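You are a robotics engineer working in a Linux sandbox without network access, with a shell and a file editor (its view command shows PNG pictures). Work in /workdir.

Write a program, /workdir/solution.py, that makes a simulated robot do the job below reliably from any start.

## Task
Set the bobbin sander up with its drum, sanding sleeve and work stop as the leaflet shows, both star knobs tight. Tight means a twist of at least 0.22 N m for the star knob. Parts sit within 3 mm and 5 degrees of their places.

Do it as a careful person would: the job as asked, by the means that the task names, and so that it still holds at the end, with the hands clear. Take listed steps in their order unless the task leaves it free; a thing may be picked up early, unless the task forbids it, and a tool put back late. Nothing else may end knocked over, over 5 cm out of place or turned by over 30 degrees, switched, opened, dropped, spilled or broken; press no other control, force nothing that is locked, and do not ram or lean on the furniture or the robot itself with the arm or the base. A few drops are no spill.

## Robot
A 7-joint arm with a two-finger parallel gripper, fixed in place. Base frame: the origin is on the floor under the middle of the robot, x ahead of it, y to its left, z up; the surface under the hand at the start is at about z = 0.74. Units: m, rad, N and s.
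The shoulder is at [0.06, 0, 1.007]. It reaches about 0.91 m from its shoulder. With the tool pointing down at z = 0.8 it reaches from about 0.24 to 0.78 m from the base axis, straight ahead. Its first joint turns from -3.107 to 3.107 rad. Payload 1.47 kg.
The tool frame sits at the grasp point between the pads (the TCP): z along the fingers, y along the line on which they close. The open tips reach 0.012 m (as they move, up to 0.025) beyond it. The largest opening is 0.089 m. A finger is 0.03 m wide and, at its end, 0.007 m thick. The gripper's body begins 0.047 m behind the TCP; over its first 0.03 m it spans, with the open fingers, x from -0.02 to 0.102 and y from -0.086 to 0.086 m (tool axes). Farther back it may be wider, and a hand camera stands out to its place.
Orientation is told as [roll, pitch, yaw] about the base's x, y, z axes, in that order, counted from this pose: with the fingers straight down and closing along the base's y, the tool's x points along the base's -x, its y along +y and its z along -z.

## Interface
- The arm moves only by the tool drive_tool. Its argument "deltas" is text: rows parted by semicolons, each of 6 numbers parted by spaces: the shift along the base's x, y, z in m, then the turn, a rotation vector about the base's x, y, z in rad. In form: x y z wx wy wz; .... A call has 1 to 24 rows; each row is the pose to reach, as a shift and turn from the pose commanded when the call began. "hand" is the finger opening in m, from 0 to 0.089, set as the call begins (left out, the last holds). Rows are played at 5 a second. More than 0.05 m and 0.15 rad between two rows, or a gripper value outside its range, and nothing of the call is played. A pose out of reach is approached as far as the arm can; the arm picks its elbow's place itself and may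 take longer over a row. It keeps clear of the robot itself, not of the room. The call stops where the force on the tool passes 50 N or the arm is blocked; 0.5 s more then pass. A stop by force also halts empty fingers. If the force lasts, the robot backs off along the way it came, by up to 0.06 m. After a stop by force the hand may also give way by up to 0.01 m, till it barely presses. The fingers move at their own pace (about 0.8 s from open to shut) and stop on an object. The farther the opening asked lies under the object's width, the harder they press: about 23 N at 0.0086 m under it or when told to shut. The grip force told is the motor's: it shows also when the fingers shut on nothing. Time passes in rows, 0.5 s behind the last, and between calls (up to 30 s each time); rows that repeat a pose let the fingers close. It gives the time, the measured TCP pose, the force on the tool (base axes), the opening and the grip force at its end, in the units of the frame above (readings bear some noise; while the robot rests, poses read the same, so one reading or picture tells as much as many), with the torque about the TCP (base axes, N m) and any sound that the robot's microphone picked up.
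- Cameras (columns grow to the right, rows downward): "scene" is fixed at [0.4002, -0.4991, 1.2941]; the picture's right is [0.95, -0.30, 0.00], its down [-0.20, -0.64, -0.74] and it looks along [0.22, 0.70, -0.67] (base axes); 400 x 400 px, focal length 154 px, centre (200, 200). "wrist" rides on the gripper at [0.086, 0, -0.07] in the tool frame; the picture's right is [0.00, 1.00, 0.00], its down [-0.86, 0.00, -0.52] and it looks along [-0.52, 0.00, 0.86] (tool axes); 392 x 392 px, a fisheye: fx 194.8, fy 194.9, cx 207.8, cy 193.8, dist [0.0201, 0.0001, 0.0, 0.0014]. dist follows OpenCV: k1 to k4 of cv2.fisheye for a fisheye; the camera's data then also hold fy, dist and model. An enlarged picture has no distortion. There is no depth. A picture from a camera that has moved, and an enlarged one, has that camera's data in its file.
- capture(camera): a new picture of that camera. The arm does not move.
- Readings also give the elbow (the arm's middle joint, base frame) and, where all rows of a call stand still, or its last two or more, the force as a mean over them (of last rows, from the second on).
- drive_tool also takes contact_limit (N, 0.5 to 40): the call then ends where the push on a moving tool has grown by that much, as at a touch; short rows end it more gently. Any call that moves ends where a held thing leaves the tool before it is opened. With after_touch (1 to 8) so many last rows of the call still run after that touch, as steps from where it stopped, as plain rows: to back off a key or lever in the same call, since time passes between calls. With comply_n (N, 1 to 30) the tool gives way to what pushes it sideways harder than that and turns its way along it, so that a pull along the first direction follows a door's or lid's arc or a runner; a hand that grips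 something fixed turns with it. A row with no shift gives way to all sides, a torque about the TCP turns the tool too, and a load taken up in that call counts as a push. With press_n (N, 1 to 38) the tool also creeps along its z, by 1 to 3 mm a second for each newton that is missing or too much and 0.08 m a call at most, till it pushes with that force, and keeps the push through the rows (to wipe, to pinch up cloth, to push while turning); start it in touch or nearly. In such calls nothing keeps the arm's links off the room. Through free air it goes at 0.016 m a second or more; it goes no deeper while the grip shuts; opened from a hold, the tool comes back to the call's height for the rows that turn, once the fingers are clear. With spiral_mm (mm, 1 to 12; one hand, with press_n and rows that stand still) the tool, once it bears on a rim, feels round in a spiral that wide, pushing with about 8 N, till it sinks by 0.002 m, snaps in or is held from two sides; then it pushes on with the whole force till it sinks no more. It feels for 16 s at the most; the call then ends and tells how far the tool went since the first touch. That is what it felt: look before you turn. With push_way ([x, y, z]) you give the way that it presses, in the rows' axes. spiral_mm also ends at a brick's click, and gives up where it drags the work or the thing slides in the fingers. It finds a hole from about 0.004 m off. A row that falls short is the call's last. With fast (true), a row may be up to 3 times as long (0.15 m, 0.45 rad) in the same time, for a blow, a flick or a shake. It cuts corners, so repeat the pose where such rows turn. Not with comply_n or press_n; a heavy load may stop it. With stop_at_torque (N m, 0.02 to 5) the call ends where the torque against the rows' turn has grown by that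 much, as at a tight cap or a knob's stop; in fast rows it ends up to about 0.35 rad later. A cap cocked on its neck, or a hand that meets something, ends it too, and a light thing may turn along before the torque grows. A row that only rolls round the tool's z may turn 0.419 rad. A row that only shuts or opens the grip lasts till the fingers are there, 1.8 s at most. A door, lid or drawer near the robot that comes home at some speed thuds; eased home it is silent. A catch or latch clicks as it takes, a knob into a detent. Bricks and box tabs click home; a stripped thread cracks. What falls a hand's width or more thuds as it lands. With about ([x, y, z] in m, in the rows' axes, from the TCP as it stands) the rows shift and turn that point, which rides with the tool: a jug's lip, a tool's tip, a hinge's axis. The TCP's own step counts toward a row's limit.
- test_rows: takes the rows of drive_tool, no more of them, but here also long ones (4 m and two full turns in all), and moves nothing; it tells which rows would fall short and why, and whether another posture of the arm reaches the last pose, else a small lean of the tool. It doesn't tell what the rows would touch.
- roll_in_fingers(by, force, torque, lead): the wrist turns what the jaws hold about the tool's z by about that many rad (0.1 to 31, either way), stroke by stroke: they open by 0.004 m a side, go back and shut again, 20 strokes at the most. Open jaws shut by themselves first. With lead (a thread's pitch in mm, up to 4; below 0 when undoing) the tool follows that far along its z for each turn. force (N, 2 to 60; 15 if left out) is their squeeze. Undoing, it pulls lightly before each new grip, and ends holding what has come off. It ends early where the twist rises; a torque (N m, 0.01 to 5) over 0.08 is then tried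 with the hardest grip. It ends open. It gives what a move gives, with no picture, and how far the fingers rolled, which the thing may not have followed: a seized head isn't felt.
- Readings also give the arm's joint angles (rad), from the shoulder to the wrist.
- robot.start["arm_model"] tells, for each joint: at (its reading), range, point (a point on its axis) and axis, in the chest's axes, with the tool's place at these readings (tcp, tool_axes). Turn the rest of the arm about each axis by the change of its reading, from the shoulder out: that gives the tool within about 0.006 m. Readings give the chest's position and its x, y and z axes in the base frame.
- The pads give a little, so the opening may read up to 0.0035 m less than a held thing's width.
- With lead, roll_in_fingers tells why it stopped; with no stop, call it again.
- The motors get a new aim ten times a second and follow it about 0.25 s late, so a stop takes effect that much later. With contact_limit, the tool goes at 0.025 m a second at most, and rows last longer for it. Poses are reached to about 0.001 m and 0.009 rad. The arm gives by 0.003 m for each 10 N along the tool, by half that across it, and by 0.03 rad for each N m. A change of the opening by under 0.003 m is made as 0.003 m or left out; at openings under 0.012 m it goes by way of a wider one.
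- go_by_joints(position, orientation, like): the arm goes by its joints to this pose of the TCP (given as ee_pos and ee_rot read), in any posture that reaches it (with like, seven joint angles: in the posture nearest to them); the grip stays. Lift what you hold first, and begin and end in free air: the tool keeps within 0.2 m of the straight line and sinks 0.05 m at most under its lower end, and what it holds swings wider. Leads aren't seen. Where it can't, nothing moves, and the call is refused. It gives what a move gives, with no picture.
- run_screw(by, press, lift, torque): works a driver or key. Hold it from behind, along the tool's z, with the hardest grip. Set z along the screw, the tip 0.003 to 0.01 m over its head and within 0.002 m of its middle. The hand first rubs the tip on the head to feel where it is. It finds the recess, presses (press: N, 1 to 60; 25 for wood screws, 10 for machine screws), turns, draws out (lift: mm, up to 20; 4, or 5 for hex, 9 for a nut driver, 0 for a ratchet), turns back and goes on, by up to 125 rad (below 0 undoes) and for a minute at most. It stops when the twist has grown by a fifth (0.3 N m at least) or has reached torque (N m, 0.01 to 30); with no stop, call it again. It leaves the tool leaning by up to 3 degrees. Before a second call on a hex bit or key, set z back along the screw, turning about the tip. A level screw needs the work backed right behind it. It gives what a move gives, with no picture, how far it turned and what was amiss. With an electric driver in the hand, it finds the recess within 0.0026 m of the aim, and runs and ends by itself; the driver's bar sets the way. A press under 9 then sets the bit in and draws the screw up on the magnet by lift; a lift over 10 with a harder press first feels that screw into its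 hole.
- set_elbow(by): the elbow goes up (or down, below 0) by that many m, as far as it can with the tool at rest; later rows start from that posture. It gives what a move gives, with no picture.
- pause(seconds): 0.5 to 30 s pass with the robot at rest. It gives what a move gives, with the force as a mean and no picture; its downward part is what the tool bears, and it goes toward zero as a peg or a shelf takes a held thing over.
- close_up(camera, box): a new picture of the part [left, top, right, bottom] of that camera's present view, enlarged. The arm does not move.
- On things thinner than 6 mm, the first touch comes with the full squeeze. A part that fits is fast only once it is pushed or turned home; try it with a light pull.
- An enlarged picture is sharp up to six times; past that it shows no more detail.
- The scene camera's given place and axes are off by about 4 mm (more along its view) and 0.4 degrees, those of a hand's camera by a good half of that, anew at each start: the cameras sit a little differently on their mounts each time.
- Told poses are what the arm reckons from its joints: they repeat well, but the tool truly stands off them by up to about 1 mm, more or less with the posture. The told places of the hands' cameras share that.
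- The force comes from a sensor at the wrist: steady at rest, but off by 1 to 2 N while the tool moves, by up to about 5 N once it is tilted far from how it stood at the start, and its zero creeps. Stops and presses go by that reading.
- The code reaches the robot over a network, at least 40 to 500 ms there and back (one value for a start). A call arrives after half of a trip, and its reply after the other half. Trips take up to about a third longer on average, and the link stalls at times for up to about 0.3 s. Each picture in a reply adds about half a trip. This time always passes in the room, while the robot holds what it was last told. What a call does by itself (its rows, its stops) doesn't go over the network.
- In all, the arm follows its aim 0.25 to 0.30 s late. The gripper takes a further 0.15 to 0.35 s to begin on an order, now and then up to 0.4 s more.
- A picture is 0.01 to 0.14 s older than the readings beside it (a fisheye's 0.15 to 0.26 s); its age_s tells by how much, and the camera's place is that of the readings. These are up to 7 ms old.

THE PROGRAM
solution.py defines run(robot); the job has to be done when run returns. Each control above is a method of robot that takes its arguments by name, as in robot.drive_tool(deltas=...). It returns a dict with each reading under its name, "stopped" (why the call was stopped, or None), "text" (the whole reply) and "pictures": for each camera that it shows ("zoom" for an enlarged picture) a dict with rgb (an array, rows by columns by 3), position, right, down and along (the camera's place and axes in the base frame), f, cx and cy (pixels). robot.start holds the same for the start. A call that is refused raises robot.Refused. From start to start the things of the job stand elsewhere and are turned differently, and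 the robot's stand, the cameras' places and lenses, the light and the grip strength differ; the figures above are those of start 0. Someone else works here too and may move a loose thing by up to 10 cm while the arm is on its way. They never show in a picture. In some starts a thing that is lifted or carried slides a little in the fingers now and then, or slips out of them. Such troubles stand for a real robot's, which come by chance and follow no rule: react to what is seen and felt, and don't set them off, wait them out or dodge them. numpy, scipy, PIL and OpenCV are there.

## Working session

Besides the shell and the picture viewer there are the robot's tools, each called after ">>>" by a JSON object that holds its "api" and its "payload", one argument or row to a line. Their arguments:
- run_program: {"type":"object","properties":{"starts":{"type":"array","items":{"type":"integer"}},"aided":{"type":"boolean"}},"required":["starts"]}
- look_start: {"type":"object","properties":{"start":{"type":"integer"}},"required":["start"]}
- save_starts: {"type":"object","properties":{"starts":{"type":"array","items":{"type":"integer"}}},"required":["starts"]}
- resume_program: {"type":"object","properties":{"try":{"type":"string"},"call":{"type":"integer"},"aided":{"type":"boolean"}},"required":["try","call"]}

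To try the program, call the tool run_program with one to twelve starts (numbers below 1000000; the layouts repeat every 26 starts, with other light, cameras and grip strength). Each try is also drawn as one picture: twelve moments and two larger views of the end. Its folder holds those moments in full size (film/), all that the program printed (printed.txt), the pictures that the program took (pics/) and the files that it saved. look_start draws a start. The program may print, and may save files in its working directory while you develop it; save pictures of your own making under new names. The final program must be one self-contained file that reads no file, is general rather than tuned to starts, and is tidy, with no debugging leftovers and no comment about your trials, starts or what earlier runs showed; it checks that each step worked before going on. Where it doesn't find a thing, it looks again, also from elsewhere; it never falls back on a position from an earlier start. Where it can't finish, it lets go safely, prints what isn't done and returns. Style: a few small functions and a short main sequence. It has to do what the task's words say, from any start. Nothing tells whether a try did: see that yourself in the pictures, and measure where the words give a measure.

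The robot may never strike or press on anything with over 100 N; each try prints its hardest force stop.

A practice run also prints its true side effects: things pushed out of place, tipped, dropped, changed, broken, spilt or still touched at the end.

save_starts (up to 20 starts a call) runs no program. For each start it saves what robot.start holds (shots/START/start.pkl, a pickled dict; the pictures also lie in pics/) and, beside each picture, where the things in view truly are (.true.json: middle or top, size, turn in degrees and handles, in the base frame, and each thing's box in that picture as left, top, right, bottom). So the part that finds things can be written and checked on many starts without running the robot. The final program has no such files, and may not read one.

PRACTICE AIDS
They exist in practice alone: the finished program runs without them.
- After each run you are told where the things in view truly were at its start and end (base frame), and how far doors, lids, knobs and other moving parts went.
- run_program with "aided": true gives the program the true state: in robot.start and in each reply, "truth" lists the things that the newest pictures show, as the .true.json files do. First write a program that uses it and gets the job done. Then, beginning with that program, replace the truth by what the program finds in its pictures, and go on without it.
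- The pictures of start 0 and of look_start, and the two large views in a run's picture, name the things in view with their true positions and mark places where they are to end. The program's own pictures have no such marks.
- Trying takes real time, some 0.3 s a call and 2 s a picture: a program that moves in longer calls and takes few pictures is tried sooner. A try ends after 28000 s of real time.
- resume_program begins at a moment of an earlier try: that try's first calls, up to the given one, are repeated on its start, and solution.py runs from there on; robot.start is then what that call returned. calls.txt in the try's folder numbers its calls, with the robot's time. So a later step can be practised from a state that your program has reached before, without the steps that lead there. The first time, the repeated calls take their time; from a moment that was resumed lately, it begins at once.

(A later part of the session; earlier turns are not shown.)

```bash
cd /workdir; cat dev/c_parts.py dev/d_bench.py dev/e_moves.py
```

```text
# ---------------------------------------------------------------- the parts
# A part's frame lies at its middle, with z up as it is fitted.

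class Part:
    """A part's look: convex `pieces` give its outline, and `bores` are its holes, each by its two rims.
    It looks the same after a turn by `period` (0 if it is round); `tilts` are the ways it can lie."""

    def __init__(self, name, count, colour, pieces, bores, period=0, tilts=(0,)):
        self.name, self.count, self.colour, self.pieces, self.bores = name, count, colour, pieces, bores
        self.period, self.tilts = period, tilts
        self.points = np.concatenate(pieces)
        self.half = np.abs(self.points).max(0)
        bulk = np.concatenate([self.points * (x, y, 1) for x, y in product((1, 0.66, 0.33, 0), (1, 0.5))])
        self.bulk = bulk[::len(bulk) // 400 * 2 + 1]


def turned(radius, half, chamfer):
    """The edges of a chamfered cylinder."""
    return np.concatenate([circle(radius - inset, side * (half - chamfer + inset), 72)
                           for inset in (0, chamfer) for side in (-1, 1)])


def bore(radius, half, x=0.0):
    return np.array([circle(radius, side * half) + (x, 0, 0) for side in (-1, 1)])


def star(scale, z):
    """The six-lobed outline of a knob's head."""
    points = circle(1.0, 0.0, 72)
    radius = 0.0186 + 0.0016 * np.cos(6 * np.arctan2(points[:, 1], points[:, 0]))
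    return points * (scale * radius)[:, None] + z * UP


def oblong(half_x, half_y, z):
    corners = np.array([[-1, -1], [1, -1], [1, 1], [-1, 1]]) * (half_x, half_y)
    return np.c_[corners, np.full(4, z)]


WASHER = Part("washer", 2, "steel", [turned(0.0266, 0.003, 0.0004)], [bore(0.0068, 0.0026)])
RING = Part("throat ring", 1, "red", [turned(0.0458, 0.004, 0.0008)], [bore(0.029, 0.0032)])
SUNK_RING = Part("throat ring", 1, "red", [circle(0.0467, 0.004)], RING.bores)
DRUM = Part("rubber drum", 1, "black", [turned(0.024, 0.045, 0.0015)], [bore(0.007, 0.0438)], 0, (0, np.pi / 2))
SLEEVE = Part("sanding sleeve", 1, "brown", [turned(0.027, 0.0448, 0.0)], [bore(0.025, 0.0448)], 0, (0, np.pi / 2))
KNOB = Part("star knob", 2, "black",
            [np.r_[star(0.91, 0.0135), star(1, 0.011), star(1, 0.002), star(0.88, -0.001)],
             np.r_[circle(0.0105, -0.0135), circle(0.0105, -0.001)]], [], np.pi / 3,
            (0, 0.92, 1.1, np.pi / 2, np.pi))
STOP = Part("work stop", 1, "wood", [np.r_[oblong(0.07, 0.019, -0.011), oblong(0.07, 0.019, 0.011)]],
            [bore(0.0045, 0.011, side * HOLE_SPACING / 2) for side in (-1, 1)], np.pi, (0, np.pi / 2))


# ---------------------------------------------------------------- fitting a part to a picture

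def along_polygon(view, pose, corners, spacing):
    """Points about `spacing` pixels apart on a closed polygon, and its outward normals in the picture."""
    closed = np.r_[corners, corners[:1]]
    run = np.r_[0, np.cumsum(np.linalg.norm(np.diff(view.project(apply(pose, closed)), axis=0), axis=1))]
    marks = np.linspace(0, run[-1], int(np.clip(run[-1] / spacing, 8, 160)), endpoint=False)
    points, ahead = (np.stack([np.interp(at, run, axis) for axis in closed.T], 1) for at in (marks, marks + 0.2))
    way = view.project(apply(pose, ahead)) - view.project(apply(pose, points))
    return points, np.c_[way[:, 1], -way[:, 0]] / (np.linalg.norm(way, axis=1, keepdims=True) + 1e-12)


def depth_in(view, pose, shape, points):
    """How many pixels these points lie within the outline of a convex shape, both in a part's frame."""
    outline = cv2.convexHull(view.project(apply(pose, shape)).astype(np.float32))
    return np.array([cv2.pointPolygonTest(outline, tuple(pixel), True) for pixel in view.project(apply(pose, points))])


def contour(view, part, pose):
    """The edges that a part in this pose would show: points in its frame, and normals in the picture."""
    spacing = 2 if view.dist is not None else 4
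    curves = []
    for piece in part.pieces:
        order = cv2.convexHull(view.project(apply(pose, piece)).astype(np.float32), returnPoints=False)[:, 0]
        points, normals = along_polygon(view, pose, piece[order], spacing)
        free = np.all([(depth_in(view, pose, other, points) < -1) | (other is piece) for other in part.pieces], axis=0)
        curves.append((points[free], normals[free]))
    for rims in part.bores:
        near, far = rims if apply(inverse(pose), view.eye)[2] < 0 else rims[::-1]
        edges = [along_polygon(view, pose, rim, spacing) for rim in (near, far)]
        through = [depth_in(view, pose, other, points) > 0 for other, (points, _) in zip((far, near), edges)]
        if np.concatenate(through).mean() > 0.3:
            curves += [(points[free], normals[free]) for (points, normals), free in zip(edges, through)]
        elif apply(inverse(pose), view.eye)[2] / near[0, 2] > 1.5:
            curves.append(edges[0])
    points, normals = (np.concatenate(column) for column in zip(*curves))
    keep = view.shows(apply(pose, points))
    return points[keep], normals[keep]


def edge_strength(image, pixels, normals, stride):
    """The colour change across each point, relative to the brightness there."""
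    outer, inner = (lookup(image, pixels + side * stride * normals) for side in (1, -1))
    return np.linalg.norm(outer - inner, axis=-1) / (np.linalg.norm(outer + inner, axis=-1) / 2 + 60)


def nearest_edges(image, pixels, normals, reach):
    """How far along each normal the clearest nearby edge lies, in pixels, and how clear it is from 0 to 1."""
    offsets = np.arange(-reach - 0.5, reach + 0.6, 0.5)
    line = pixels[:, None] + normals[:, None] * offsets[:, None]
    slope = np.linalg.norm(lookup(image, line + normals[:, None]) - lookup(image, line - normals[:, None]), axis=-1)
    peaks = (slope[:, 1:-1] >= slope[:, :-2]) & (slope[:, 1:-1] > slope[:, 2:])
    merit = np.sqrt(slope[:, 1:-1]) * peaks * np.exp(-0.5 * (offsets[1:-1] / reach) ** 2)
    best, row = merit.argmax(1) + 1, np.arange(len(pixels))
    offset = offsets[best] + 0.5 * np.clip(summit(*(slope[row, best + k] for k in (-1, 0, 1))), -1, 1)
    clear = ramp(edge_strength(image, pixels + normals * offset[:, None], normals, 1.5), 0.03, 0.12)
    return offset, clear * peaks.any(1)


def best_match(view, part, poses):
    """Of several nearby poses, the one whose contour lies best on the picture's edges."""
    points, normals = contour(view, part, poses[len(poses) // 2])
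    if len(points) < 10:
        return poses[len(poses) // 2]
    stride = 1.2 if view.dist is not None else 2.5
    image = cv2.GaussianBlur(view.rgb, (0, 0), 0.6 * stride)
    pixels = view.project(apply_all(poses, points))
    return poses[np.tanh(edge_strength(image, pixels, normals, stride) / 0.2).mean(1).argmax()]


def refine(view, part, pose, doubt, anchor=None):
    """Fits a pose to the picture's edges. `doubt` tells how far it may be from `anchor`: three shifts and three
    turns in the room's axes. Gives the pose and the share of its contour that lies on edges."""
    anchor = pose if anchor is None else anchor
    image = cv2.GaussianBlur(view.rgb, (0, 0), 0.8)
    for reach in (3, 2, 2, 1.5) if view.dist is not None else (8, 6, 4, 3, 2):
        points, normals = contour(view, part, pose)
        if len(points) < 10:
            return pose, 0.0
        pixels = view.project(apply(pose, points))
        offset, clear = nearest_edges(image, pixels, normals, reach)
        slopes = np.stack([np.sum((view.project(apply(nudged(pose, 1e-5 * axis), points)) - pixels) * normals, 1)
                           for axis in np.eye(6)], 1) / 1e-5
        strayed = np.r_[pose[:3, 3] - anchor[:3, 3], turn_between(anchor, pose)]
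        change = np.zeros(6)
        for _ in range(4):
            weight = 0.3 * clear / (1 + ((offset - slopes @ change) / (0.3 * reach)) ** 2)
            change = np.linalg.solve(slopes.T @ (slopes * weight[:, None]) + np.diag(np.power(doubt, -2.0)),
                                     slopes.T @ (weight * offset) - strayed / np.square(doubt))
        pose = nudged(pose, change)
    return pose, float(np.mean(clear * (np.abs(offset - slopes @ change) < 0.6 * reach)))


# ---------------------------------------------------------------- finding things on the bench

CELL = 0.002
MAP_CORNER = np.array([-0.2, -0.7])
MAP_SHAPE = (850, 700)
SPOTS = grid(*(low + np.arange(0, count, 2) * CELL for low, count in zip(MAP_CORNER, MAP_SHAPE[::-1])), [TABLE_Z])
RACK_HEIGHT = 0.022
BOARD = ([oblong(0.078, 0.0875, 0.012)] + [circle(0.012) + (x, -0.0545, RACK_HEIGHT) for x in (-0.044, 0.044)]
         + [oblong(0.004, 0.042, RACK_HEIGHT) + (x, 0.042, 0) for x in (-0.024, 0.024)])
LEAFLET_SLOPE = np.array([0.186, 0.0, 0.265])
LEAFLET_HALF = np.array([0.0, 0.21, 0.0])
LOOSE = (RING, STOP, SLEEVE, DRUM, KNOB, WASHER)

Thing = namedtuple("Thing", "part pose")


def cells(points):
    """Where points lie on the maps of the bench, as pixel positions."""
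    return (np.asarray(points)[..., :2] - MAP_CORNER) / CELL + 0.5


def heights_at(heights, points):
    column, row = np.clip(cells(points).astype(int), 0, np.array(MAP_SHAPE[::-1]) - 1).T
    return heights[row, column]


def paint(image, pixels, value):
    """Fills the convex outline of some pixel positions."""
    outline = cv2.convexHull(np.clip(pixels - 0.5, -5000, 5000).astype(np.float32))
    cv2.fillConvexPoly(image, np.round(outline).astype(np.int32), float(value))


def table_top(views, table):
    """A map of the table top: the outline of the largest stretch of its colour."""
    seen = np.max([view.sample(colour_map(view, table, "table"), SPOTS) * view.shows(SPOTS) for view in views], 0)
    seen = cv2.erode((seen > 0.5).astype(np.uint8).reshape(-1, MAP_SHAPE[0] // 2), np.ones((5, 5), np.uint8))
    labels = cv2.connectedComponents(seen)[1].ravel()
    top = np.zeros(MAP_SHAPE, np.float32)
    paint(top, cells(SPOTS[labels == np.bincount(labels)[1:].argmax() + 1]), 1)
    return top


def leaflet_face(heights, sides):
    """Points on the leaflet, by shares of its slope and of its half width."""
    return grid(heights, sides) @ [LEAFLET_SLOPE, LEAFLET_HALF]


def find_leaflet(views, table, sander):
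    """The pose of the middle of the leaflet's lower edge, which stands somewhere behind the sander."""
    heights, sides = np.linspace(0.04, 0.7, 10), np.linspace(-0.95, 0.95, 15)
    inner = np.r_[leaflet_face([0.03], sides), leaflet_face(heights, [-0.96, 0.96]), leaflet_face([0.2, 0.5], sides)]
    outer = np.r_[leaflet_face([-0.03, -0.1], sides), leaflet_face(heights, [-1.06, 1.06])]
    papers = [colour_map(view, table, "paper") for view in views]
    for view, paper in zip(views, papers):
        paint(paper, view.project(apply(sander, PLATE)), 0)
    best = np.array([0.2, 0.0, 0.0])
    for spans in ((0.1, 0.2, 0.5), (0.02, 0.04, 0.1), (0.005, 0.01, 0.02)):
        tries = best + grid(*(np.linspace(-span, span, 13) for span in spans))
        poses = np.array([sander @ frame((x, y, -PLATE_HEIGHT), yaw * UP) for x, y, yaw in tries])
        score = sum(sign * view.sample(paper, apply_all(poses, points)).sum(1)
                    for view, paper in zip(views, papers) for sign, points in ((1, inner), (-1, outer)))
        best = tries[score.argmax()]
    return poses[score.argmax()]


def find_board(things):
    """The pose of the parts board, if the ring and the washers are seen at their places on it; else None."""
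    rings, washers = ([pose[:2, 3] for part, pose in things if part is kind] for kind in (RING, WASHER))
    if len(rings) + len(washers) < 3:
        return None
    way = rings[0] - np.mean(washers, axis=0)
    if abs(np.hypot(*way) - 0.0975) > 0.008 or abs(np.hypot(*np.subtract(*washers)) - 0.088) > 0.008:
        return None
    return frame((*(rings[0] - 0.44 * way), TABLE_Z), np.arctan2(-way[0], way[1]) * UP)


def rest_turns(part, tilt):
    """The ways in which a part can be turned when it rests on a level surface at this tilt. A knob that is tilted
    by less than a radian rests on one lobe, else on two."""
    span = part.period if tilt in (0, np.pi) else 2 * np.pi if part is KNOB else np.pi
    return [Rotation.from_euler("zyz", [part.period / 2 if tilt > 1 else 0, tilt, yaw]).as_matrix()
            for yaw in np.arange(0, max(span - 0.01, 0.01), 0.1 if part is STOP else 0.2)]


def on_plate(points):
    """Which of these middles of flat parts lie as high as on the sander's plate."""
    return points[..., 2] > TABLE_Z + PLATE_HEIGHT + 0.002


def outline_score(view, likeness, corners, camouflaged):
    """For each set of corners: the share of its outline that lies on an edge with the part's colour inside and
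    another outside; the latter counts less where it is camouflaged, as steel is on the plate."""
    outmost = (view.project(corners) @ circle(1, count=16)[:, :2].T).argmax(1)
    starts = np.take_along_axis(corners, outmost[..., None], 1)
    marks = view.project(np.linspace(starts, np.roll(starts, -1, 1), 7, axis=2)[:, :, 1::2])
    sides = marks[:, :, -1] - marks[:, :, 0]
    lengths = np.linalg.norm(sides, axis=-1) + 1e-9
    stride = np.maximum(1.5, 0.003 * view.focal[0] / np.linalg.norm(corners[:, 0] - view.eye, axis=1))
    normals = (sides[..., ::-1] * (1, -1) / lengths[..., None] * stride[:, None, None])[:, :, None]
    merit = lookup(likeness, marks - normals) * np.tanh(edge_strength(view.rgb, marks, normals, 1) / 0.12)
    merit *= 1 - lookup(likeness, marks + normals) * np.where(camouflaged, 0.25, 0.4)[:, None, None]
    return np.average(merit.mean(2), axis=1, weights=lengths)


def in_sight(view, points, slant=1.2):
    """Which points a wide view shows near and steeply enough for finding a part there."""
    rays = points - view.eye
    return view.shows(points) & (np.hypot(rays[..., 0], rays[..., 1]) < -slant * rays[..., 2])


def along_sight(view, pose, heights):
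    """The poses that lie on one line of sight with this one, at the given heights."""
    ray = pose[:3, 3] - view.eye
    return np.array([shifted(pose, ray * (height - pose[2, 3]) / ray[2]) for height in heights])


def best_rest(view, likeness, part, tilt, supports):
    """The pose of a part resting at this tilt that suits the picture best, and its score."""
    blobs = np.zeros(likeness.shape, np.uint8)
    cv2.drawContours(blobs, cv2.findContours((likeness > 0.4).astype(np.uint8), cv2.RETR_EXTERNAL,
                                             cv2.CHAIN_APPROX_SIMPLE)[0], -1, 1, -1)
    corners, turns = part.points[::max(1, len(part.points) // 50)], rest_turns(part, tilt)
    middles = supports - (part.points @ turns[0][2]).min() * UP
    middles = middles[view.sample(blobs, middles) > 0]
    middles = middles[in_sight(view, middles, 1.0 if tilt else 1.2)]
    best, found = 0.0, None
    for turn in turns:
        spots = middles[view.sample(blobs, middles[:, None] + 0.5 * corners[::3] @ turn.T).mean(1) > 0.8]
        if len(spots):
            camouflaged = on_plate(spots) & (part is WASHER)
            scores = outline_score(view, likeness, spots[:, None] + corners @ turn.T, camouflaged)
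            if scores.max() > best:
                best, found = scores.max(), frame(spots[scores.argmax()], turn)
    return found, best


def resting_doubt(part, pose, height):
    """How unsure the pose of a resting part is: it may shift and turn on its surface."""
    return np.array([0.004, 0.004, height, 0.003, 0.003, 0.15 if part.period or abs(pose[2, 2]) < 0.95 else 1e-4])


def settle(view, part, pose):
    """Fits a resting part to a picture; a flat one may also lie on pegs or rails."""
    racked = part in (WASHER, RING) and not (view.dist is not None and on_plate(pose[:3, 3]))
    doubt = resting_doubt(part, pose, 0.004 if racked else 0.0005)
    if racked and view.dist is not None:
        pose = refine(view, part, pose, doubt)[0]
        pose = best_match(view, part, along_sight(view, pose, TABLE_Z + np.arange(0.003, 0.034, 0.002)))
    if part is KNOB:
        pose = refine(view, part, pose, doubt)[0]
        fits = [refine(view, part, pose @ frame(turn=yaw * UP), doubt) for yaw in (-0.35, 0, 0.35)]
        return max(fits, key=lambda fit: fit[1])
    return refine(view, part, pose, doubt)


def likeliest(view, likeness, part, supports):
    """The likeliest pose of a part on one of these spots, standing rather than lying, and whether it is sure."""
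    best, found, sure = 0.0, None, False
    for tilt in part.tilts:
        handicap = 0.1 if tilt else 0
        pose, score = best_rest(view, likeness, part, tilt, supports) if best < 1.75 else (None, 0)
        if score >= 0.5:
            pose, quality = settle(view, part, pose)
            L("    spot", part.name, pose[:3, 3], round(pose[2, 2], 2), round(score, 2), round(quality, 2))  #D
            if score + quality - handicap > best:
                best, found = score + quality - handicap, pose
                sure = bool(quality > 0.45 and score + quality > (1.4 if part is KNOB else 1.15))
    return found, sure


def leaning(views, part, pose, lifts=(0,)):
    """The best fit to these pictures of a part that leans on something, and may lie higher by one of `lifts`."""
    fits = []
    for guess, turn in product(along_sight(views[0], pose, pose[2, 3] + np.array(lifts)),
                               np.r_[[(0, 0, 0)], circle(0.25, count=8)]):
        fit = nudged(guess, np.r_[0, 0, 0, turn]), 0
        for view in views:
            fit = refine(view, part, fit[0], np.array([0.008, 0.008, 0.008, 0.15, 0.15, 0.15]))
        fits.append(fit)
    return max(fits, key=lambda fit: fit[1])


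class Bench:
    """What is known about the table and all that stands on it."""

    def __init__(self, table, sander, views):
        self.table, self.sander = table, sander
        self.top = table_top(views, table)
        self.leaflet = find_leaflet(views, table, sander)
        self.board = None
        self.loose, self.fitted, self.failed_grips = [], [], []

    def ground(self, part):
        """A map of the heights of all that a part may have come to rest on."""
        return self.relief([thing for thing in self.loose + self.fitted if thing.part is STOP and part is not STOP])

    def supports(self, part):
        """The spots on which a part may rest: on the plate, on the table, on a flat thing or, if it is flat itself,
        on the rack of the parts board."""
        spots = SPOTS[lookup(self.top, cells(SPOTS)) > 0]
        under_plate = np.all(np.abs(apply(inverse(self.sander), spots)[:, :2]) < PLATE_HALF, axis=1)
        floor = spots + np.outer(under_plate, PLATE_HEIGHT * UP)
        if part in (WASHER, RING):
            return np.r_[floor, spots[~under_plate] + RACK_HEIGHT * UP]
        steps = heights_at(self.ground(part), spots) - floor[:, 2]
        return np.r_[floor, (floor + np.outer(steps, UP))[(steps > 0.01) & (steps < 0.024)]]

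    def spot(self, view):
        """The loose parts that a wide view shows for sure, and those that it may show."""
        free = np.ones(view.rgb.shape[:2], np.float32)
        for side in np.arange(-1, 1, 0.1):
            paint(free, view.project(apply(self.leaflet, leaflet_face(np.linspace(0.03, 1, 9), [side, side + 0.1]))), 0)
        for part, pose in self.fitted:
            if part is not RING:
                paint(free, view.project(apply(pose, part.points)), 0)
        found, guessed = [], []
        for part in LOOSE:
            likeness, supports = colour_map(view, self.table, part.colour), self.supports(part)
            if part is STOP and self.board is not None:
                paint(likeness, view.project(apply(self.board, BOARD[0])), 0)
            missing, doubtful = self.left(part), 0
            while missing and doubtful < (3 if part is WASHER else 2):
                pose, sure = likeliest(view, likeness * free, part, supports)
                if pose is None:
                    break
                paint(free if sure else likeness, view.project(apply(pose, part.points)), 0)
                (found if sure else guessed).append(Thing(part, pose))
                missing, doubtful = missing - sure, doubtful + (not sure)
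        return found, guessed

    def update(self, view, seen):
        """Takes in what was seen in a wide view; what it does not show is remembered."""
        board = find_board(seen)
        self.board = self.board if board is None else board
        unseen = [old for old in self.loose
                  if not any(new.part is old.part and distance(new.pose, old.pose) < 0.04 for new in seen)]
        known = seen + sorted(unseen, key=lambda thing: in_sight(view, thing.pose[:3, 3]))
        self.loose = [thing for part in LOOSE for thing in [one for one in known if one.part is part][:self.left(part)]]

    def left(self, part):
        return part.count - sum(thing.part is part for thing in self.fitted)

    def known(self, part):
        return [thing for thing in self.loose if thing.part is part]

    def forget(self, thing):
        self.loose = [other for other in self.loose if other.part is not thing.part
                      or distance(other.pose, thing.pose) > 0.03]

    def others(self, thing):
        """All parts but this one."""
        return [other for other in self.loose + self.fitted if distance(other.pose, thing.pose) > 0.015]

    def clearance(self, things, floor=TABLE_Z):
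        """A map of how far each spot of the surface at this height lies from its edge and from all that is on it."""
        bare = (np.abs(self.relief(things) - floor) < 0.002) & (self.top > 0)
        return CELL * cv2.distanceTransform(bare.astype(np.uint8), cv2.DIST_L2, 5)

    def relief(self, things):
        """A map of heights: the table, the sander, the leaflet, the parts board and these things."""
        posts = [circle(radius) + tip for radius, tip in ((0.0065, SPINDLE_TIP), (0.004, STUD_TIP), (0.004, PIN_TIP))]
        shapes = [apply(self.sander, points) for points in [PLATE] + posts]
        shapes += [apply(self.leaflet, leaflet_face([low, low + 0.05], [-1.04, 1.04])) for low in np.arange(0, 1, 0.05)]
        shapes += [apply(self.board, points) for points in BOARD if self.board is not None]
        shapes += [apply(pose, part.points) for part, pose in things]
        heights = np.full(MAP_SHAPE, TABLE_Z, np.float32)
        for points in sorted(shapes, key=lambda points: points[:, 2].max()):
            paint(heights, cells(points), points[:, 2].max())
        return heights


# ---------------------------------------------------------------- keeping clear

FREE_HEIGHT = TABLE_Z + 0.105
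CARRY_GAP = 0.02


def widened(heights, gap):
    """A map of heights with all that stands on the table made wider by `gap`."""
    size = 2 * round(gap / CELL) + 1
    return cv2.dilate(heights, cv2.getStructuringElement(cv2.MORPH_ELLIPSE, (size, size)))


def headroom(heights, points):
    """How far the lowest of these points lies above a map of heights."""
    return (points[:, 2] - heights_at(heights, points)).min()


class Room:
    """Judges poses of the hand by the arm's reach and by the room that they leave to what stands above `floor`."""

    def __init__(self, heights, floor=TABLE_Z):
        self.heights, self.tight = heights, widened(heights, 0.002)
        self.layers = [widened(heights, gap) + gap * (widened(heights, gap) > floor + 0.003)
                       for gap in (0.006, 0.012, 0.02)]

    def strain(self, pose, points):
        """0 for an easy pose, more for an awkward one, and infinite for one that cannot be taken."""
        outer, inner = reach_margin(pose), body_margin(pose)
        if min(outer, inner) < 0.004 or pose[2, 2] > -0.55:
            return np.inf
        facing, points = arm_terms(pose)[3], arm_points(pose, points)
        if abs(facing) > 2.6 or headroom(self.tight, points) < 0.0005:
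            return np.inf
        cramped = sum(cost for cost, layer in zip((2, 1, 0.3), self.layers) if headroom(layer, points) < 0)
        return cramped + 0.2 * facing ** 2 + ramp(outer, 0.02, 0.004) + ramp(inner, 0.075, 0.004)

    def best(self, choices):
        """Of (cost, pose, points, anything more), the one of least cost and strain; None if none can be taken."""
        best, least = None, np.inf
        for choice in sorted(choices, key=lambda choice: choice[0]):
            if choice[0] >= least:
                break
            total = choice[0] + self.strain(*choice[1:3])
            if total < least:
                best, least = choice, total
        return best


def route(start, goal, points, heights, loaded):
    """Poses that lead round the arm's base from start to goal, with the points above the map of heights.
    A `loaded` hand rises no earlier than it has to, and leans less where the arm would swing."""
    first, last = arm_terms(start), arm_terms(goal)
    count = int(np.linalg.norm((last - first) / (0.018, 0.018 / max(first[0], last[0]), 0.1, 0.1, 0.1, 0.1))) + 2
    routes = []
    for bow in (0, 0.04, 0.08, 0.12) if count > 8 else (0,):
        terms = np.linspace(first, last, count)
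        terms[:, 0] -= np.clip(terms[:, 0] - 0.38, 0, bow * np.sqrt(np.abs(np.sin(np.linspace(0, np.pi, count)))))
        if loaded:
            terms[1:-1, 2] = min(first[2], last[2])
            for term in terms[1:]:
                while swing_margin(arm_pose(*term)) < 0:
                    term[4] -= 0.02
        needed = np.array([term[2] - min(0, headroom(heights, arm_points(arm_pose(*term), points))) for term in terms])
        terms[:, 2] = np.max([needed, np.r_[needed[0], needed[:-1]], np.r_[needed[1:], needed[-1]]], axis=0)
        cost = terms[:, 2].mean() + 0.15 * bow
        routes.append((cost, [within_reach(arm_pose(*term)) for term in terms]))
    return min(routes, key=lambda choice: choice[0])[1]


def fly(arm, heights, goal):
    """Lifts and opens the empty hand and takes it to a pose, above the height of all loose parts, since they may
    have been moved. Tells why it stopped short, or None."""
    poses = route(arm.pose, goal, hand_points(arm.width, OPEN), np.maximum(heights, FREE_HEIGHT), False)
    stopped = arm.width < OPEN - 0.003 and arm.move(poses[0])
    return stopped or arm.follow(poses + [goal], hand=OPEN)


def travel(arm, bench, goal):
    """Takes the hand to a pose in free air. A held part is carried slowly and low, so that it can't fall far, but
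    with room to slide. With the hand empty, an arm whose joints have wound up goes by way of its home pose."""
    heights = widened(bench.relief(bench.loose + bench.fitted), 0.016) + (CARRY_GAP if arm.load else 0.012)
    if arm.load:
        points = np.r_[hand_points(arm.width), apply(inverse(arm.hold), arm.load.bulk)]
        stopped = arm.follow(route(arm.pose, goal, points, heights, True) + [goal], contact_limit=10)
    else:
        if max(abs(arm.reading["joint angles"][joint]) for joint in (2, 4)) > 1.1:
            fly(arm, heights, arm_pose(0.45, bearing(arm.position), 1.1, lean=0.7))
            with suppress(Trouble):
                if arm.position[2] > 1.0:
                    arm.go_home(bearing(arm.position))
        stopped = fly(arm, heights, goal)
    if stopped:
        raise Trouble(f"the arm stopped on its way: {stopped}")
```

```bash
cd /workdir; cat dev/g_fit.py dev/z_main.py dev/ex14.py dev/ex15.py dev/dbg.py dev/tl.py dev/show.py
```

```text
# ---------------------------------------------------------------- fitting a part

TWIST = 0.4
THREAD_PITCH = 1.25

# The middle of a seat, how far over it the part is seen, and the part's axis.
Sighting = namedtuple("Sighting", "centre height axis")


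class Step:
    """A step of the leaflet: a part goes down over the post with this `tip` to its `seat`, both in the sander's
    frame. The fingers let go of it `drop` above the seat."""

    def __init__(self, name, part, seat, tip, drop):
        self.name, self.part, self.seat, self.drop = name, part, frame(seat), drop
        self.entry = tip[2] + part.half[2] - seat[2]

    def room(self, bench, things):
        """The room that these things leave the hand at the seat; it works close to those on the same axis."""
        seat = bench.sander @ self.seat
        return Room(bench.relief([thing for thing in things if np.linalg.norm((thing.pose - seat)[:2, 3]) > 0.05]))

    def release(self, bench, room, hold):
        """The best (cost, hand's pose, points, part's seat in the sander's frame, drop) for letting go from this
        hold. The wrist of a leaning hand may flip on the way, which shortens its reach."""
        lean, roll = arm_terms(hold)[4:]
        hidden = self.part is STOP and hold[0, 3] > 0.015
        if abs(roll) > 0.01 or lean < -0.01 or (self.part is KNOB and lean > 0.01) or hidden:
            return None
        points = hand_points(HANDLING[self.part].width + 0.008)
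        choices = []
        for yaw in yaws(np.pi if self.part is STOP else np.pi / 9):
            hand = bench.sander @ self.seat @ yaw @ hold
            if reach_margin(raised(hand, self.entry + 0.008)) > 0.004 and swing_margin(hand) > 0:
                risk = 1.5 * (lean > 0.5 and reach_margin(raised(hand, self.entry + CARRY_GAP), flipped=True) < 0.004)
                choices += [(risk + 100 * (drop - self.drop), raised(hand, drop + 0.003), points, self.seat @ yaw, drop)
                            for drop in ((self.drop, 0.07) if self.part is WASHER else (self.drop,))]
        return room.best(choices)


STEPS = (
    Step("lower washer", WASHER, (0, 0, -0.013), SPINDLE_TIP, 0.02),
    Step("throat ring", RING, (0, 0, -0.004), SPINDLE_TIP, 0.008),
    Step("rubber drum", DRUM, (0, 0, 0.035), SPINDLE_TIP, 0.0),
    Step("sanding sleeve", SLEEVE, (0, 0, 0.035), SPINDLE_TIP, 0.0),
    Step("upper washer", WASHER, (0, 0, 0.083), SPINDLE_TIP, 0.006),
    Step("spindle's star knob", KNOB, (0, 0, 0.0995), SPINDLE_TIP, 0.008),
    Step("work stop", STOP, (0, STUD_TIP[1], 0.011), STUD_TIP, 0.0),
    Step("stud's star knob", KNOB, (*STUD_TIP[:2], 0.0355), STUD_TIP, 0.008),
)


def squeezed(part, width):
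    """The look of a part between the pads: the drum and the sleeve give in the grip."""
    if part not in (DRUM, SLEEVE):
        return part
    share = min(1, (width + 0.0003) / (2 * part.half[1]))
    scale = np.array([1 + (1 - share) / 3, share, 1])
    return Part(part.name, part.count, part.colour, [piece * scale for piece in part.pieces],
                [rims * scale for rims in part.bores])


def measure_hold(arm):
    """Brings the hold up to date from the newest look and an enlarged picture; the part may have slid."""
    part = squeezed(arm.load, arm.width)
    expected = arm.pose @ inverse(arm.hold)
    doubt = np.array([0.002, 0.002, 0.002, 0.02, 0.02, 0.03 if arm.load.period else 1e-4])
    pads = arm.pose @ frame((0, 0, tip_reach(arm.width) - 0.01))
    slides = grid(np.linspace(-0.012, 0.012, 13), np.linspace(-0.012, 0.012, 13), np.linspace(-0.3, 0.3, 13))
    slid = best_match(arm.wide, part, np.array([pads @ frame((x, 0, z), (0, turn, 0)) @ inverse(pads) @ expected
                                                for x, z, turn in slides]))
    guesses = [refine(arm.wide, part, guess, doubt)[0] for guess in (expected, slid)]
    view = arm.zoom(np.concatenate([apply(guess, part.points) for guess in guesses]))
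    (pose, quality), other = (refine(view, part, guess, doubt) for guess in guesses)
    if other[1] > quality + 0.05:
        pose, quality = other
    D("held", arm.load, pose, quality, expected)  #D
    if quality < 0.5:
        raise Trouble(f"the {part.name} is not seen in the fingers")
    arm.hold = inverse(pose) @ arm.pose


def line_up(arm, bench, seat, height):
    """Steers the held part to `height` over its seat; gives the hand's pose with the part seated."""
    for _ in range(4):
        sander = sander_in(arm.look(), bench.sander)
        measure_hold(arm)
        seated = sander @ seat @ arm.hold
        miss = np.linalg.norm((arm.pose @ inverse(arm.hold) - sander @ seat)[:2, 3])
        turn = np.linalg.norm(turn_between(arm.pose, seated))
        L("    line_up", round(miss * 1000, 2), round(turn, 3), (sander - bench.sander)[:3, 3] * 1000)  #D
        if miss < 0.0007 and turn < 0.02:
            break
        arm.move(raised(seated, height), contact_limit=4)
    return seated


def lower(arm, goal):
    """Lowers the hand by feel to a pose. Where the part catches on an edge, it tries again a little to each side.
    Tells whether it got down."""
    pattern = np.r_[[(0, 0, 0)], circle(0.001, count=6)[[0, 3, 1, 4, 2, 5]], circle(0.002, count=9)]
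    tries = 0
    while tries < len(pattern):
        aim, before = shifted(goal, pattern[tries]), arm.position[2]
        if tries:
            arm.follow([raised(arm.pose, 0.002), raised(aim, before + 0.002 - aim[2, 3])])
        arm.move(aim, step=0.01, contact_limit=4)
        L("    left", round(1000 * (arm.position[2] - goal[2, 3]), 1), "try", tries, arm.reading["wrist_force"])  #D
        if arm.position[2] < goal[2, 3] + 0.004:
            return True
        goal, tries = (aim, 0) if arm.position[2] < before - 0.004 else (goal, tries + 1)
    return False


def put_on(arm, bench, step):
    """Carries the held part to the sander, lowers it over its post and lets go."""
    room = step.room(bench, bench.loose + bench.fitted)
    choice = step.release(bench, room, arm.hold)
    if choice is None:
        raise Trouble(f"the {step.name} needs another hold")
    seat, drop = choice[3:]
    hover = step.entry + 0.008
    travel(arm, bench, within_reach(raised(bench.sander @ seat @ arm.hold, step.entry + CARRY_GAP)))
    for _ in range(2):
        seated = line_up(arm, bench, seat, hover)
        if headroom(room.heights, arm_points(raised(seated, drop + 0.006), hand_points(arm.width))) < 0:
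            raise Trouble(f"the {step.name} has slid too far in the fingers")
        if step.part is RING and lower(arm, raised(seated, 0.018)):
            seated = line_up(arm, bench, seat, 0.018)
            seated = shifted(seated, globals().get("ERR", (0, 0, 0)))  #D
        if lower(arm, raised(seated, drop - 0.001)):
            D("lowered", step.part, arm.pose @ inverse(arm.hold), 0, look=arm)  #D
            return release(arm)
        arm.move(raised(seated, hover), step=0.01)
    raise Trouble(f"the {step.name} does not go on")


def seen_at(view, table, step, seat):
    """What an enlarged picture of its seat shows of a step's part; None if it is not there."""
    part = SUNK_RING if step.part is RING else step.part
    doubt = np.array([0.001, 0.001, 0.003, 0.005, 0.005, 0.1 if part.period else 1e-4])
    guesses = [seat] if part is not KNOB else [raised(seat, z) @ frame(turn=yaw * UP)
                                               for z in (0, step.drop) for yaw in (-0.39, -0.13, 0.13, 0.39)]
    pose, quality = max((refine(view, part, guess, doubt) for guess in guesses), key=lambda fit: fit[1])
    points, normals = contour(view, Part(part.name, 1, part.colour, part.pieces, []), pose)
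    colour = lookup(colour_map(view, table, part.colour), view.project(apply(pose, points)) - 8 * normals).mean()
    D("check", step.part, pose, quality, seat); L("    colour", round(colour, 2))  #D
    unlike = quality < (0.52 if part is STOP else 0.3) or colour < 0.3 or quality + colour < 1.05
    if unlike or np.linalg.norm((pose - seat)[:2, 3]) > 0.005:
        return None
    tilted, better = leaning([view], RING, seat) if step.part is RING else (pose, 0)
    L("    tilted", tilted[:3, 3] - seat[:3, 3], np.degrees(tilted[:2, 2]), better) if better else 0  #D
    askew = better > quality + 0.03 and tilted[2, 2] < np.cos(0.07)
    return Sighting(seat[:3, 3], (tilted if askew else pose)[2, 3] - seat[2, 3], tilted[:3, 2])


def inspect(arm, bench, step):
    """Looks at a step's place from above, and from another side if its part does not show."""
    centre = apply(bench.sander, step.seat[:3, 3])
    for facing in bearing(centre) + np.array([0, 0.6]):
        travel(arm, bench, within_reach(hand_pose((*centre[:2], bench.sander[2, 3] + 0.165), facing)))
        seat = sander_in(arm.look(), bench.sander) @ step.seat
        view = arm.zoom(apply(seat, np.r_[step.part.points, 1.5 * step.part.points]))
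        sighting = seen_at(view, bench.table, step, seat)
        if sighting:
            return sighting
        take_stock(arm, bench)


def press_home(arm, bench, step, sighting):
    """Presses the higher side of the ring down into its recess with the shut fingers."""
    centre = sighting.centre + step.part.half[2] * UP
    side = np.arctan2(-sighting.axis[1], -sighting.axis[0])
    facing = min(side + np.pi / 2, side - np.pi / 2, key=lambda angle: abs(wrap(angle - bearing(centre))))
    hand = hand_pose((0, 0, 0), facing, 0.8)
    hand[:3, 3] = centre - apply(hand, pad_point(0, 0.8, 0))
    outward = np.array([np.cos(side), np.sin(side), 0])
    over_it, on_it, home = (shifted(hand, radius * outward + z * UP)
                            for radius, z in ((0.042, 0.1), (0.042, 0.012), (0.037, -0.003)))
    travel(arm, bench, raised(over_it, 0.03))
    arm.set_fingers(0)
    arm.follow([on_it, home], step=0.01, contact_limit=8)
    arm.follow([on_it, over_it])


def tighten(arm, bench, step, sighting):
    """Screws a knob down in half turns, till the twist has twice risen to TWIST."""
    centre, height, _ = sighting
    angle = bearing(centre)
    first = np.pi / 2
    if step.seat[1, 3]:
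        spindle = bench.sander[:2, 3] - centre[:2]
        first = np.clip(wrap(np.arctan2(spindle[1], spindle[0]) - angle) + np.pi + 0.8, first, 2.9)
    travel(arm, bench, hand_pose(centre + 0.07 * UP, angle + first))
    arm.set_fingers(0.054)
    grip = hand_pose(centre + (height + 0.023) * UP, angle + first)
    arm.move(grip, step=0.01, contact_limit=4)
    if distance(arm.pose, grip) > 0.004:
        raise Trouble(f"the fingers touched something beside the {step.name}")
    for _ in range(24):
        stops = 0
        while "torque asked" in (arm.call("roll_in_fingers", by=np.pi, torque=TWIST, lead=THREAD_PITCH) or ""):
            stops += 1
            if stops == 2:
                L("    strokes", _)  #D
                return
        height = max(0, height - THREAD_PITCH / 2000)
        arm.follow([hand_pose(centre + (height + 0.023) * UP, angle + facing)
                    for facing in np.linspace(arm_terms(arm.pose)[3], first, 4)], hand=0.054)
    raise Trouble(f"the {step.name} does not get tight")


def carry_out(arm, bench, step, afresh):
    """One attempt at a step. After a mishap it first looks whether the part has got onto its post."""
    sighting = None if afresh else inspect(arm, bench, step)
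    if not sighting:
        take(arm, bench, step)
        put_on(arm, bench, step)
        sighting = inspect(arm, bench, step)
    if sighting and step.part in (RING, KNOB):
        (press_home if step.part is RING else tighten)(arm, bench, step, sighting)
        sighting = inspect(arm, bench, step)
    if not sighting or sighting.height > 0.005:
        raise Trouble(f"the {step.name} is not on its seat")


def let_go(arm, bench, step):
    """Frees the hand after a mishap: a part that it still holds is stood on the table."""
    try:
        if arm.load:
            set_down(arm, bench, step)
    except MISHAPS as trouble:
        print(f"Setting down was cut short, as {trouble}.")
        if arm.load:
            arm.load = None
            arm.move(raised(arm.pose, -0.2), step=0.005, contact_limit=3)
            release(arm)


def fit(arm, bench, step):
    """Does a step of the leaflet, with fresh attempts after mishaps."""
    for attempt in range(20):
        try:
            carry_out(arm, bench, step, attempt == 0)
            bench.fitted.append(Thing(step.part, bench.sander @ step.seat))
            bench.forget(bench.fitted[-1])
            return
        except MISHAPS as trouble:
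            print(f"Trying again, as {trouble}.")
            L("TROUBLE", trouble); T(arm)  #D
            let_go(arm, bench, step)
    raise Trouble(f"the {step.name} could not be fitted")




# ---------------------------------------------------------------- the job

def run(robot):
    robot = Spy(robot)  #D
    arm, remaining = Arm(robot), list(STEPS)
    try:
        bench = survey(arm)
        keep(arm, bench)  #D
        while remaining:
            L("STEP", remaining[0].name)  #D
            fit(arm, bench, remaining[0])
            remaining.pop(0)
        print("The sander is set up.")
    except MISHAPS as trouble:
        print(f"Stopped, as {trouble}. Not done:", ", ".join(step.name for step in remaining))
    with suppress(Trouble):
        arm.move(within_reach(raised(arm.pose, max(0, 1.02 - arm.position[2]))))
# practice only: lets go of parts at a random point of their carry, to exercise the recovery
exec(open('/workdir/dev/params.txt').read(),globals())
_put_on=put_on; _dropped=set(); _rng=[None]
def put_on(arm,bench,step):
    choice = step.release(bench, step.room(bench, bench.loose + bench.fitted), arm.hold)
    if choice is not None and step.name not in _dropped:
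        _dropped.add(step.name)
        if _rng[0].random()<CHANCE and STEPS.index(step) in WHICH:
            goal=within_reach(raised(bench.sander @ choice[3] @ arm.hold, step.entry + CARRY_GAP))
            heights = widened(bench.relief(bench.loose + bench.fitted), 0.016) + CARRY_GAP
            points = np.r_[hand_points(arm.width), apply(inverse(arm.hold), arm.load.bulk)]
            poses=route(arm.pose, goal, points, heights, True) + [goal]
            run_=np.cumsum([distance(a,b) for a,b in zip([arm.pose]+poses,poses)])
            k=int(np.searchsorted(run_,_rng[0].random()*run_[-1]))
            arm.follow(poses[:k+1],contact_limit=10)
            L('    DROP',step.name,'at',(arm.pose@inverse(arm.hold))[:3,3],'of',k,len(poses))
            arm.set_fingers(min(arm.width+0.008,OPEN))
            raise Trouble(f'the {step.name} was let go in practice')
    _put_on(arm,bench,step)
def run(robot):
    _rng[0]=np.random.default_rng(SEED+int(abs(robot.start['ee_pos'][0]*1e4+robot.start['ee_pos'][1]*1e7)))
    robot = Spy(robot)
    arm, remaining = Arm(robot), list(STEPS)
    try:
        bench = survey(arm)
        keep(arm, bench)
        while remaining:
            L("STEP", remaining[0].name)
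            fit(arm, bench, remaining[0])
            keep(arm, bench)
            remaining.pop(0)
        print("The sander is set up.")
    except MISHAPS as trouble:
        print(f"Stopped, as {trouble}. Not done:", ", ".join(step.name for step in remaining))
    with suppress(Trouble):
        arm.move(within_reach(raised(arm.pose, max(0, 1.02 - arm.position[2]))))
# practice only: lets go of one step's part several times at random points of its carry
exec(open('/workdir/dev/params.txt').read(),globals())
_put_on=put_on; _dropped={}; _rng=[None]
def put_on(arm,bench,step):
    choice = step.release(bench, step.room(bench, bench.loose + bench.fitted), arm.hold)
    if choice is not None and STEPS.index(step) in WHICH and _dropped.get(step.name,0)<TIMES:
        _dropped[step.name]=_dropped.get(step.name,0)+1
        goal=within_reach(raised(bench.sander @ choice[3] @ arm.hold, step.entry + CARRY_GAP))
        heights = widened(bench.relief(bench.loose + bench.fitted), 0.016) + CARRY_GAP
        points = np.r_[hand_points(arm.width), apply(inverse(arm.hold), arm.load.bulk)]
        poses=route(arm.pose, goal, points, heights, True) + [goal]
        run_=np.cumsum([distance(a,b) for a,b in zip([arm.pose]+poses,poses)])
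        k=int(np.searchsorted(run_,_rng[0].random()*run_[-1]*(0.4+0.2*_dropped[step.name] if _dropped[step.name]<3 else 1)))
        arm.follow(poses[:k+1],contact_limit=10)
        L('    DROP',step.name,'at',(arm.pose@inverse(arm.hold))[:3,3],'of',k,len(poses))
        arm.set_fingers(min(arm.width+0.008,OPEN))
        raise Trouble(f'the {step.name} was let go in practice')
    _put_on(arm,bench,step)
def run(robot):
    _rng[0]=np.random.default_rng(SEED+int(abs(robot.start['ee_pos'][0]*1e4+robot.start['ee_pos'][1]*1e7)))
    robot = Spy(robot)
    arm, remaining = Arm(robot), [STEPS[i] for i in DO]
    try:
        bench = survey(arm)
        keep(arm, bench)
        while remaining:
            L("STEP", remaining[0].name)
            fit(arm, bench, remaining[0])
            keep(arm, bench)
            remaining.pop(0)
        print("The sander is set up.")
    except MISHAPS as trouble:
        print(f"Stopped, as {trouble}. Not done:", ", ".join(step.name for step in remaining))
    with suppress(Trouble):
        arm.move(within_reach(raised(arm.pose, max(0, 1.02 - arm.position[2]))))


import pickle as _pickle
np.set_printoptions(precision=4,suppress=True,linewidth=200)
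_log=open('log.txt','w')
def L(*a):
    print(*a,file=_log,flush=True)
_TN={'washer':'drum washer'}
_ST={'truth':[],'n':0}
def D(tag,part,pose,quality,expected=None,look=None):
    if look is not None: look.look()
    ts=[t for t in _ST['truth'] or [] if t['name']==_TN.get(part.name,part.name)]
    t=min(ts,key=lambda t:np.linalg.norm(t['centre']-pose[:3,3])) if ts else None
    s=f"    {tag} {part.name} @{_ST['n']} {pose[:3,3]} q={quality:.2f} tilt={np.round(np.degrees(pose[:2,2]),1)}"
    if expected is not None: s+=f" off={np.round(apply(inverse(expected),pose[:3,3])*1000,1)} rot={np.round(np.degrees(Rotation.from_matrix(expected[:3,:3].T@pose[:3,:3]).as_rotvec()),1)}"
    if t: s+=f" | true {t['centre']} tilt {t['tilt']} yaw {t['yaw']} err={np.round((pose[:3,3]-t['centre'])*1000,1)}"
    L(s)
    _pickle.dump(dict(tag=tag,part=part.name,pose=pose,quality=quality,expected=expected,true=t),open('note%03d_%s.pkl'%(_ST['n'],tag),'wb'))
def T(arm):
    load,arm.load=arm.load,None
    arm.rest(); r=arm.robot.capture(camera='scene'); arm.look(); arm.load=load
    for t in (r.get('truth') or [])+(_ST['truth'] or []):
        if t['name'] not in('leaflet','parts board') and (t['tilt']>2 or np.linalg.norm(t['centre'][:2]-arm.position[:2])<0.1): L('    NOTE',t['name'],t['centre'],'tilt',t['tilt'])
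def keep(arm,bench):
    _pickle.dump(dict(S=bench.sander,errors=arm.errors,model=arm.robot.start['arm_model'],table=bench.table,leaflet=bench.leaflet,top=bench.top.astype(bool),board=bench.board),open('data.pkl','wb'))
    L('S',bench.sander[:3,3],np.degrees(np.arctan2(bench.sander[1,0],bench.sander[0,0])),'errors',np.round(arm.errors*1000,1),'board',None if bench.board is None else bench.board[:2,3])
class Spy:
    def __init__(s,robot): s.r=robot; s.start=robot.start; s.Refused=robot.Refused; s.n=0; s.last=robot.start
    def __getattr__(s,name):
        def f(**k):
            s.n+=1; _ST['n']=s.n
            try: r=getattr(s.r,name)(**k)
            except s.Refused as e:
                L(f"  #{s.n} {name} REFUSED {e}"); raise
            if 'ee_pos' in r:
                s.last=r
                kk={a:(round(b,4) if isinstance(b,float) else b) for a,b in k.items() if a not in('deltas','like','orientation','position')}
                if 'deltas' in k: kk['n']=k['deltas'].count(';')+1
                extra=[l for l in r['text'].split('\n') if not l.startswith(('t:','ee_','wrist_f','ft_t','grip_','joint','elbow','chest'))]
                extra=' '.join(extra).replace('the force on the tool changed by as much as was asked; the commanded pose now lies on the row\'s line, as far along as the tool got','CONTACT')
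                L(f"  #{s.n} {name[:5]} {kk} t={r['t']} p={r['ee_pos']} r={r['ee_rot']} F={r['wrist_force']} T={r['ft_torque']} w={r['grip_width']} g={r['grip_force']} J={np.round(r['joint angles'],1).tolist()}",extra)
            elif r.get('pictures'):
                l=s.last
                if name=='capture': _ST['truth']=r.get('truth')
                p=dict(list(r['pictures'].values())[0]); p['rgb']=cv2.imencode('.png',p['rgb'])[1]
                _pickle.dump(dict(reading={a:b for a,b in l.items() if a!='pictures'},truth=r.get('truth'),pic=p,camera=k['camera']),open('pic%03d.pkl'%s.n,'wb'))
                L(f"  #{s.n} {name}")
            return r
        return f
import pickle,glob,json,os,re,time
from PIL import Image, ImageDraw
_src=''.join(open('/workdir/dev/'+f).read() for f in sorted(os.listdir('/workdir/dev')) if re.match(r'[a-y]_.*\.py$',f))
exec(compile(_src,'src','exec'))
np.set_printoptions(precision=2,suppress=True,linewidth=200)
CAMT=None
def loadpic(f):
    p=json.load(open(f[:-4]+'.json')); p['rgb']=np.array(Image.open(f).convert('RGB')); return p
def runviews(d):
    """views of a run in order, with readings and truth"""
    fs=[f for f in sorted(glob.glob(d+'/pics/*.png'),key=lambda f:int(os.path.basename(f).split('_')[0])) if not os.path.basename(f).startswith('000')]
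    ps=sorted(glob.glob(d+'/pic*.pkl'),key=lambda f:int(re.findall(r'(\d+)\.pkl',f)[0])); data=pickle.load(open(d+'/data.pkl','rb')); out={}
    assert len(fs)==len(ps),(len(fs),len(ps))
    for f,p in zip(fs,ps):
        q=pickle.load(open(p,'rb')); r=q['reading']
        H=frame(r['ee_pos'],Rotation.from_euler('xyz',r['ee_rot']).as_matrix()@DOWN)
        v=View(loadpic(f),data['mount'],H,r['grip_width']); v.truth=q['truth']; v.file=f; v.call=int(re.findall(r'(\d+)\.pkl',p)[0])
        out[int(os.path.basename(f).split('_')[0])]=v
    return out,data
NAMES={'drum washer':WASHER,'throat ring':RING,'rubber drum':DRUM,'sanding sleeve':SLEEVE,'star knob':KNOB,'work stop':STOP}
def tpose(t): return frame(t['centre'],np.radians(t['yaw']+(90 if t['name']=='work stop' else 0))*UP)
def draw(v,items,k=2,text=''):
    im=Image.fromarray(v.rgb.astype(np.uint8)).resize((len(v.rgb)*k,)*2,Image.BICUBIC); D=ImageDraw.Draw(im)
    for part,pose,*c in items:
        p,n=contour(v,part,pose)
        for u in v.project(apply(pose,p))*k: D.rectangle([u[0]-.5,u[1]-.5,u[0]+.5,u[1]+.5],fill=c[0] if c else (0,255,0))
    D.text((2,2),text,fill=(255,255,0)); return im
def sheet(ims,cols,f='/tmp/a.png',size=None):
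    if size: ims=[i.resize((size,size),Image.LANCZOS) for i in ims]
    w=ims[0].size[0]; M=Image.new('RGB',(w*cols,w*((len(ims)+cols-1)//cols)))
    for i,im in enumerate(ims): M.paste(im,(i%cols*w,i//cols*w))
    M.save(f)
def tilt(T): return np.degrees(T[:2,2])
def hand_from(p):
    axes=np.array([p['right'],p['down'],p['along']]).T
    cam=frame([0.086,0,-0.07],Rotation.from_matrix(np.array([[0,1,0],[-0.857,0,-0.515],[-0.515,0,0.857]]).T).as_matrix())
    return frame(p['position'],Rotation.from_matrix(axes).as_matrix())@inverse(cam)
def views006(s):
    d=f'/workdir/runs/006_start{s}'; data=pickle.load(open(d+'/data.pkl','rb')); out=[]
    for f in sorted(glob.glob(d+'/pics/*_wrist.png'))[1:]:
        p=loadpic(f); v=View(p,data['mount'],hand_from(p),0.0887); v.file=f; out.append(v)
    return out,data

def heading(pose): return np.arctan2(-pose[0, 1], pose[1, 1])
def L(*a): pass
def D(*a,**k): pass
def load(d,n):
    """view number n of a run"""
    if not d.startswith('/'): d='/workdir/runs/'+d
    q=pickle.load(open(d+'/pic%03d.pkl'%n,'rb')); r=q['reading']; p=q['pic']; p['rgb']=cv2.imdecode(p['rgb'],1)
    data=pickle.load(open(d+'/data.pkl','rb')) if os.path.exists(d+'/data.pkl') else dict(mount=np.eye(4))
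    import types
    model=data.get('model') or pickle.load(open('/workdir/shots/0/start.pkl','rb'))['arm_model']
    arm=Arm(types.SimpleNamespace(start=dict(r,arm_model=model)))
    if q['camera']=='wrist': arm.errors=data['errors'] if 'errors' in data else np.r_[np.zeros(7),data['mount'][:3,3],Rotation.from_matrix(data['mount'][:3,:3]).as_rotvec()]
    v=View(p,arm); v.truth=q['truth']; v.data=data; v.reading=r
    return v
def bench_of(d):
    if not d.startswith('/'): d='/workdir/runs/'+d
    data=pickle.load(open(d+'/data.pkl','rb')); B=Bench.__new__(Bench)
    B.table,B.sander,B.top,B.leaflet,B.loose,B.fitted=data['table'],data['S'],data['top'].astype(np.float32),data['leaflet'],[],[]
    B.board,B.failed_grips=data.get('board'),[]
    return B
PARTS={p.name:p for p in LOOSE}
def final_view(run,n,B,errors,width=0.0887):
    """picture n of a run of the tidy program, with the camera's mount from `errors`"""
    import types
    f=glob.glob(f'/workdir/runs/{run}/pics/{n:03d}_*.png')[0]; p=loadpic(f)
    arm=types.SimpleNamespace(told=hand_from(p) if p.get('model') else hand_from(loadpic(glob.glob(f'/workdir/runs/{run}/pics/{n-1:03d}_*.png')[0])),motions=np.zeros((7,6)),width=width,errors=errors)
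    return View(p,arm)
import sys
exec(open('/workdir/dev/tl.py').read())
d=sys.argv[1]; cols=int(sys.argv[2]); size=int(sys.argv[3]); ims=[]
for a in sys.argv[4:]:
    dd,n=(a.split(':') if ':' in a else (d,a)); n=int(n); v=load(dd,n); items=[]
    for f in glob.glob('/workdir/runs/'+dd+'/note%03d_*.pkl'%n):
        q=pickle.load(open(f,'rb')); items.append((PARTS[q['part']],q['pose']))
    ims.append(draw(v,items,k=2,text=a))
sheet(ims,cols,size=size)
```

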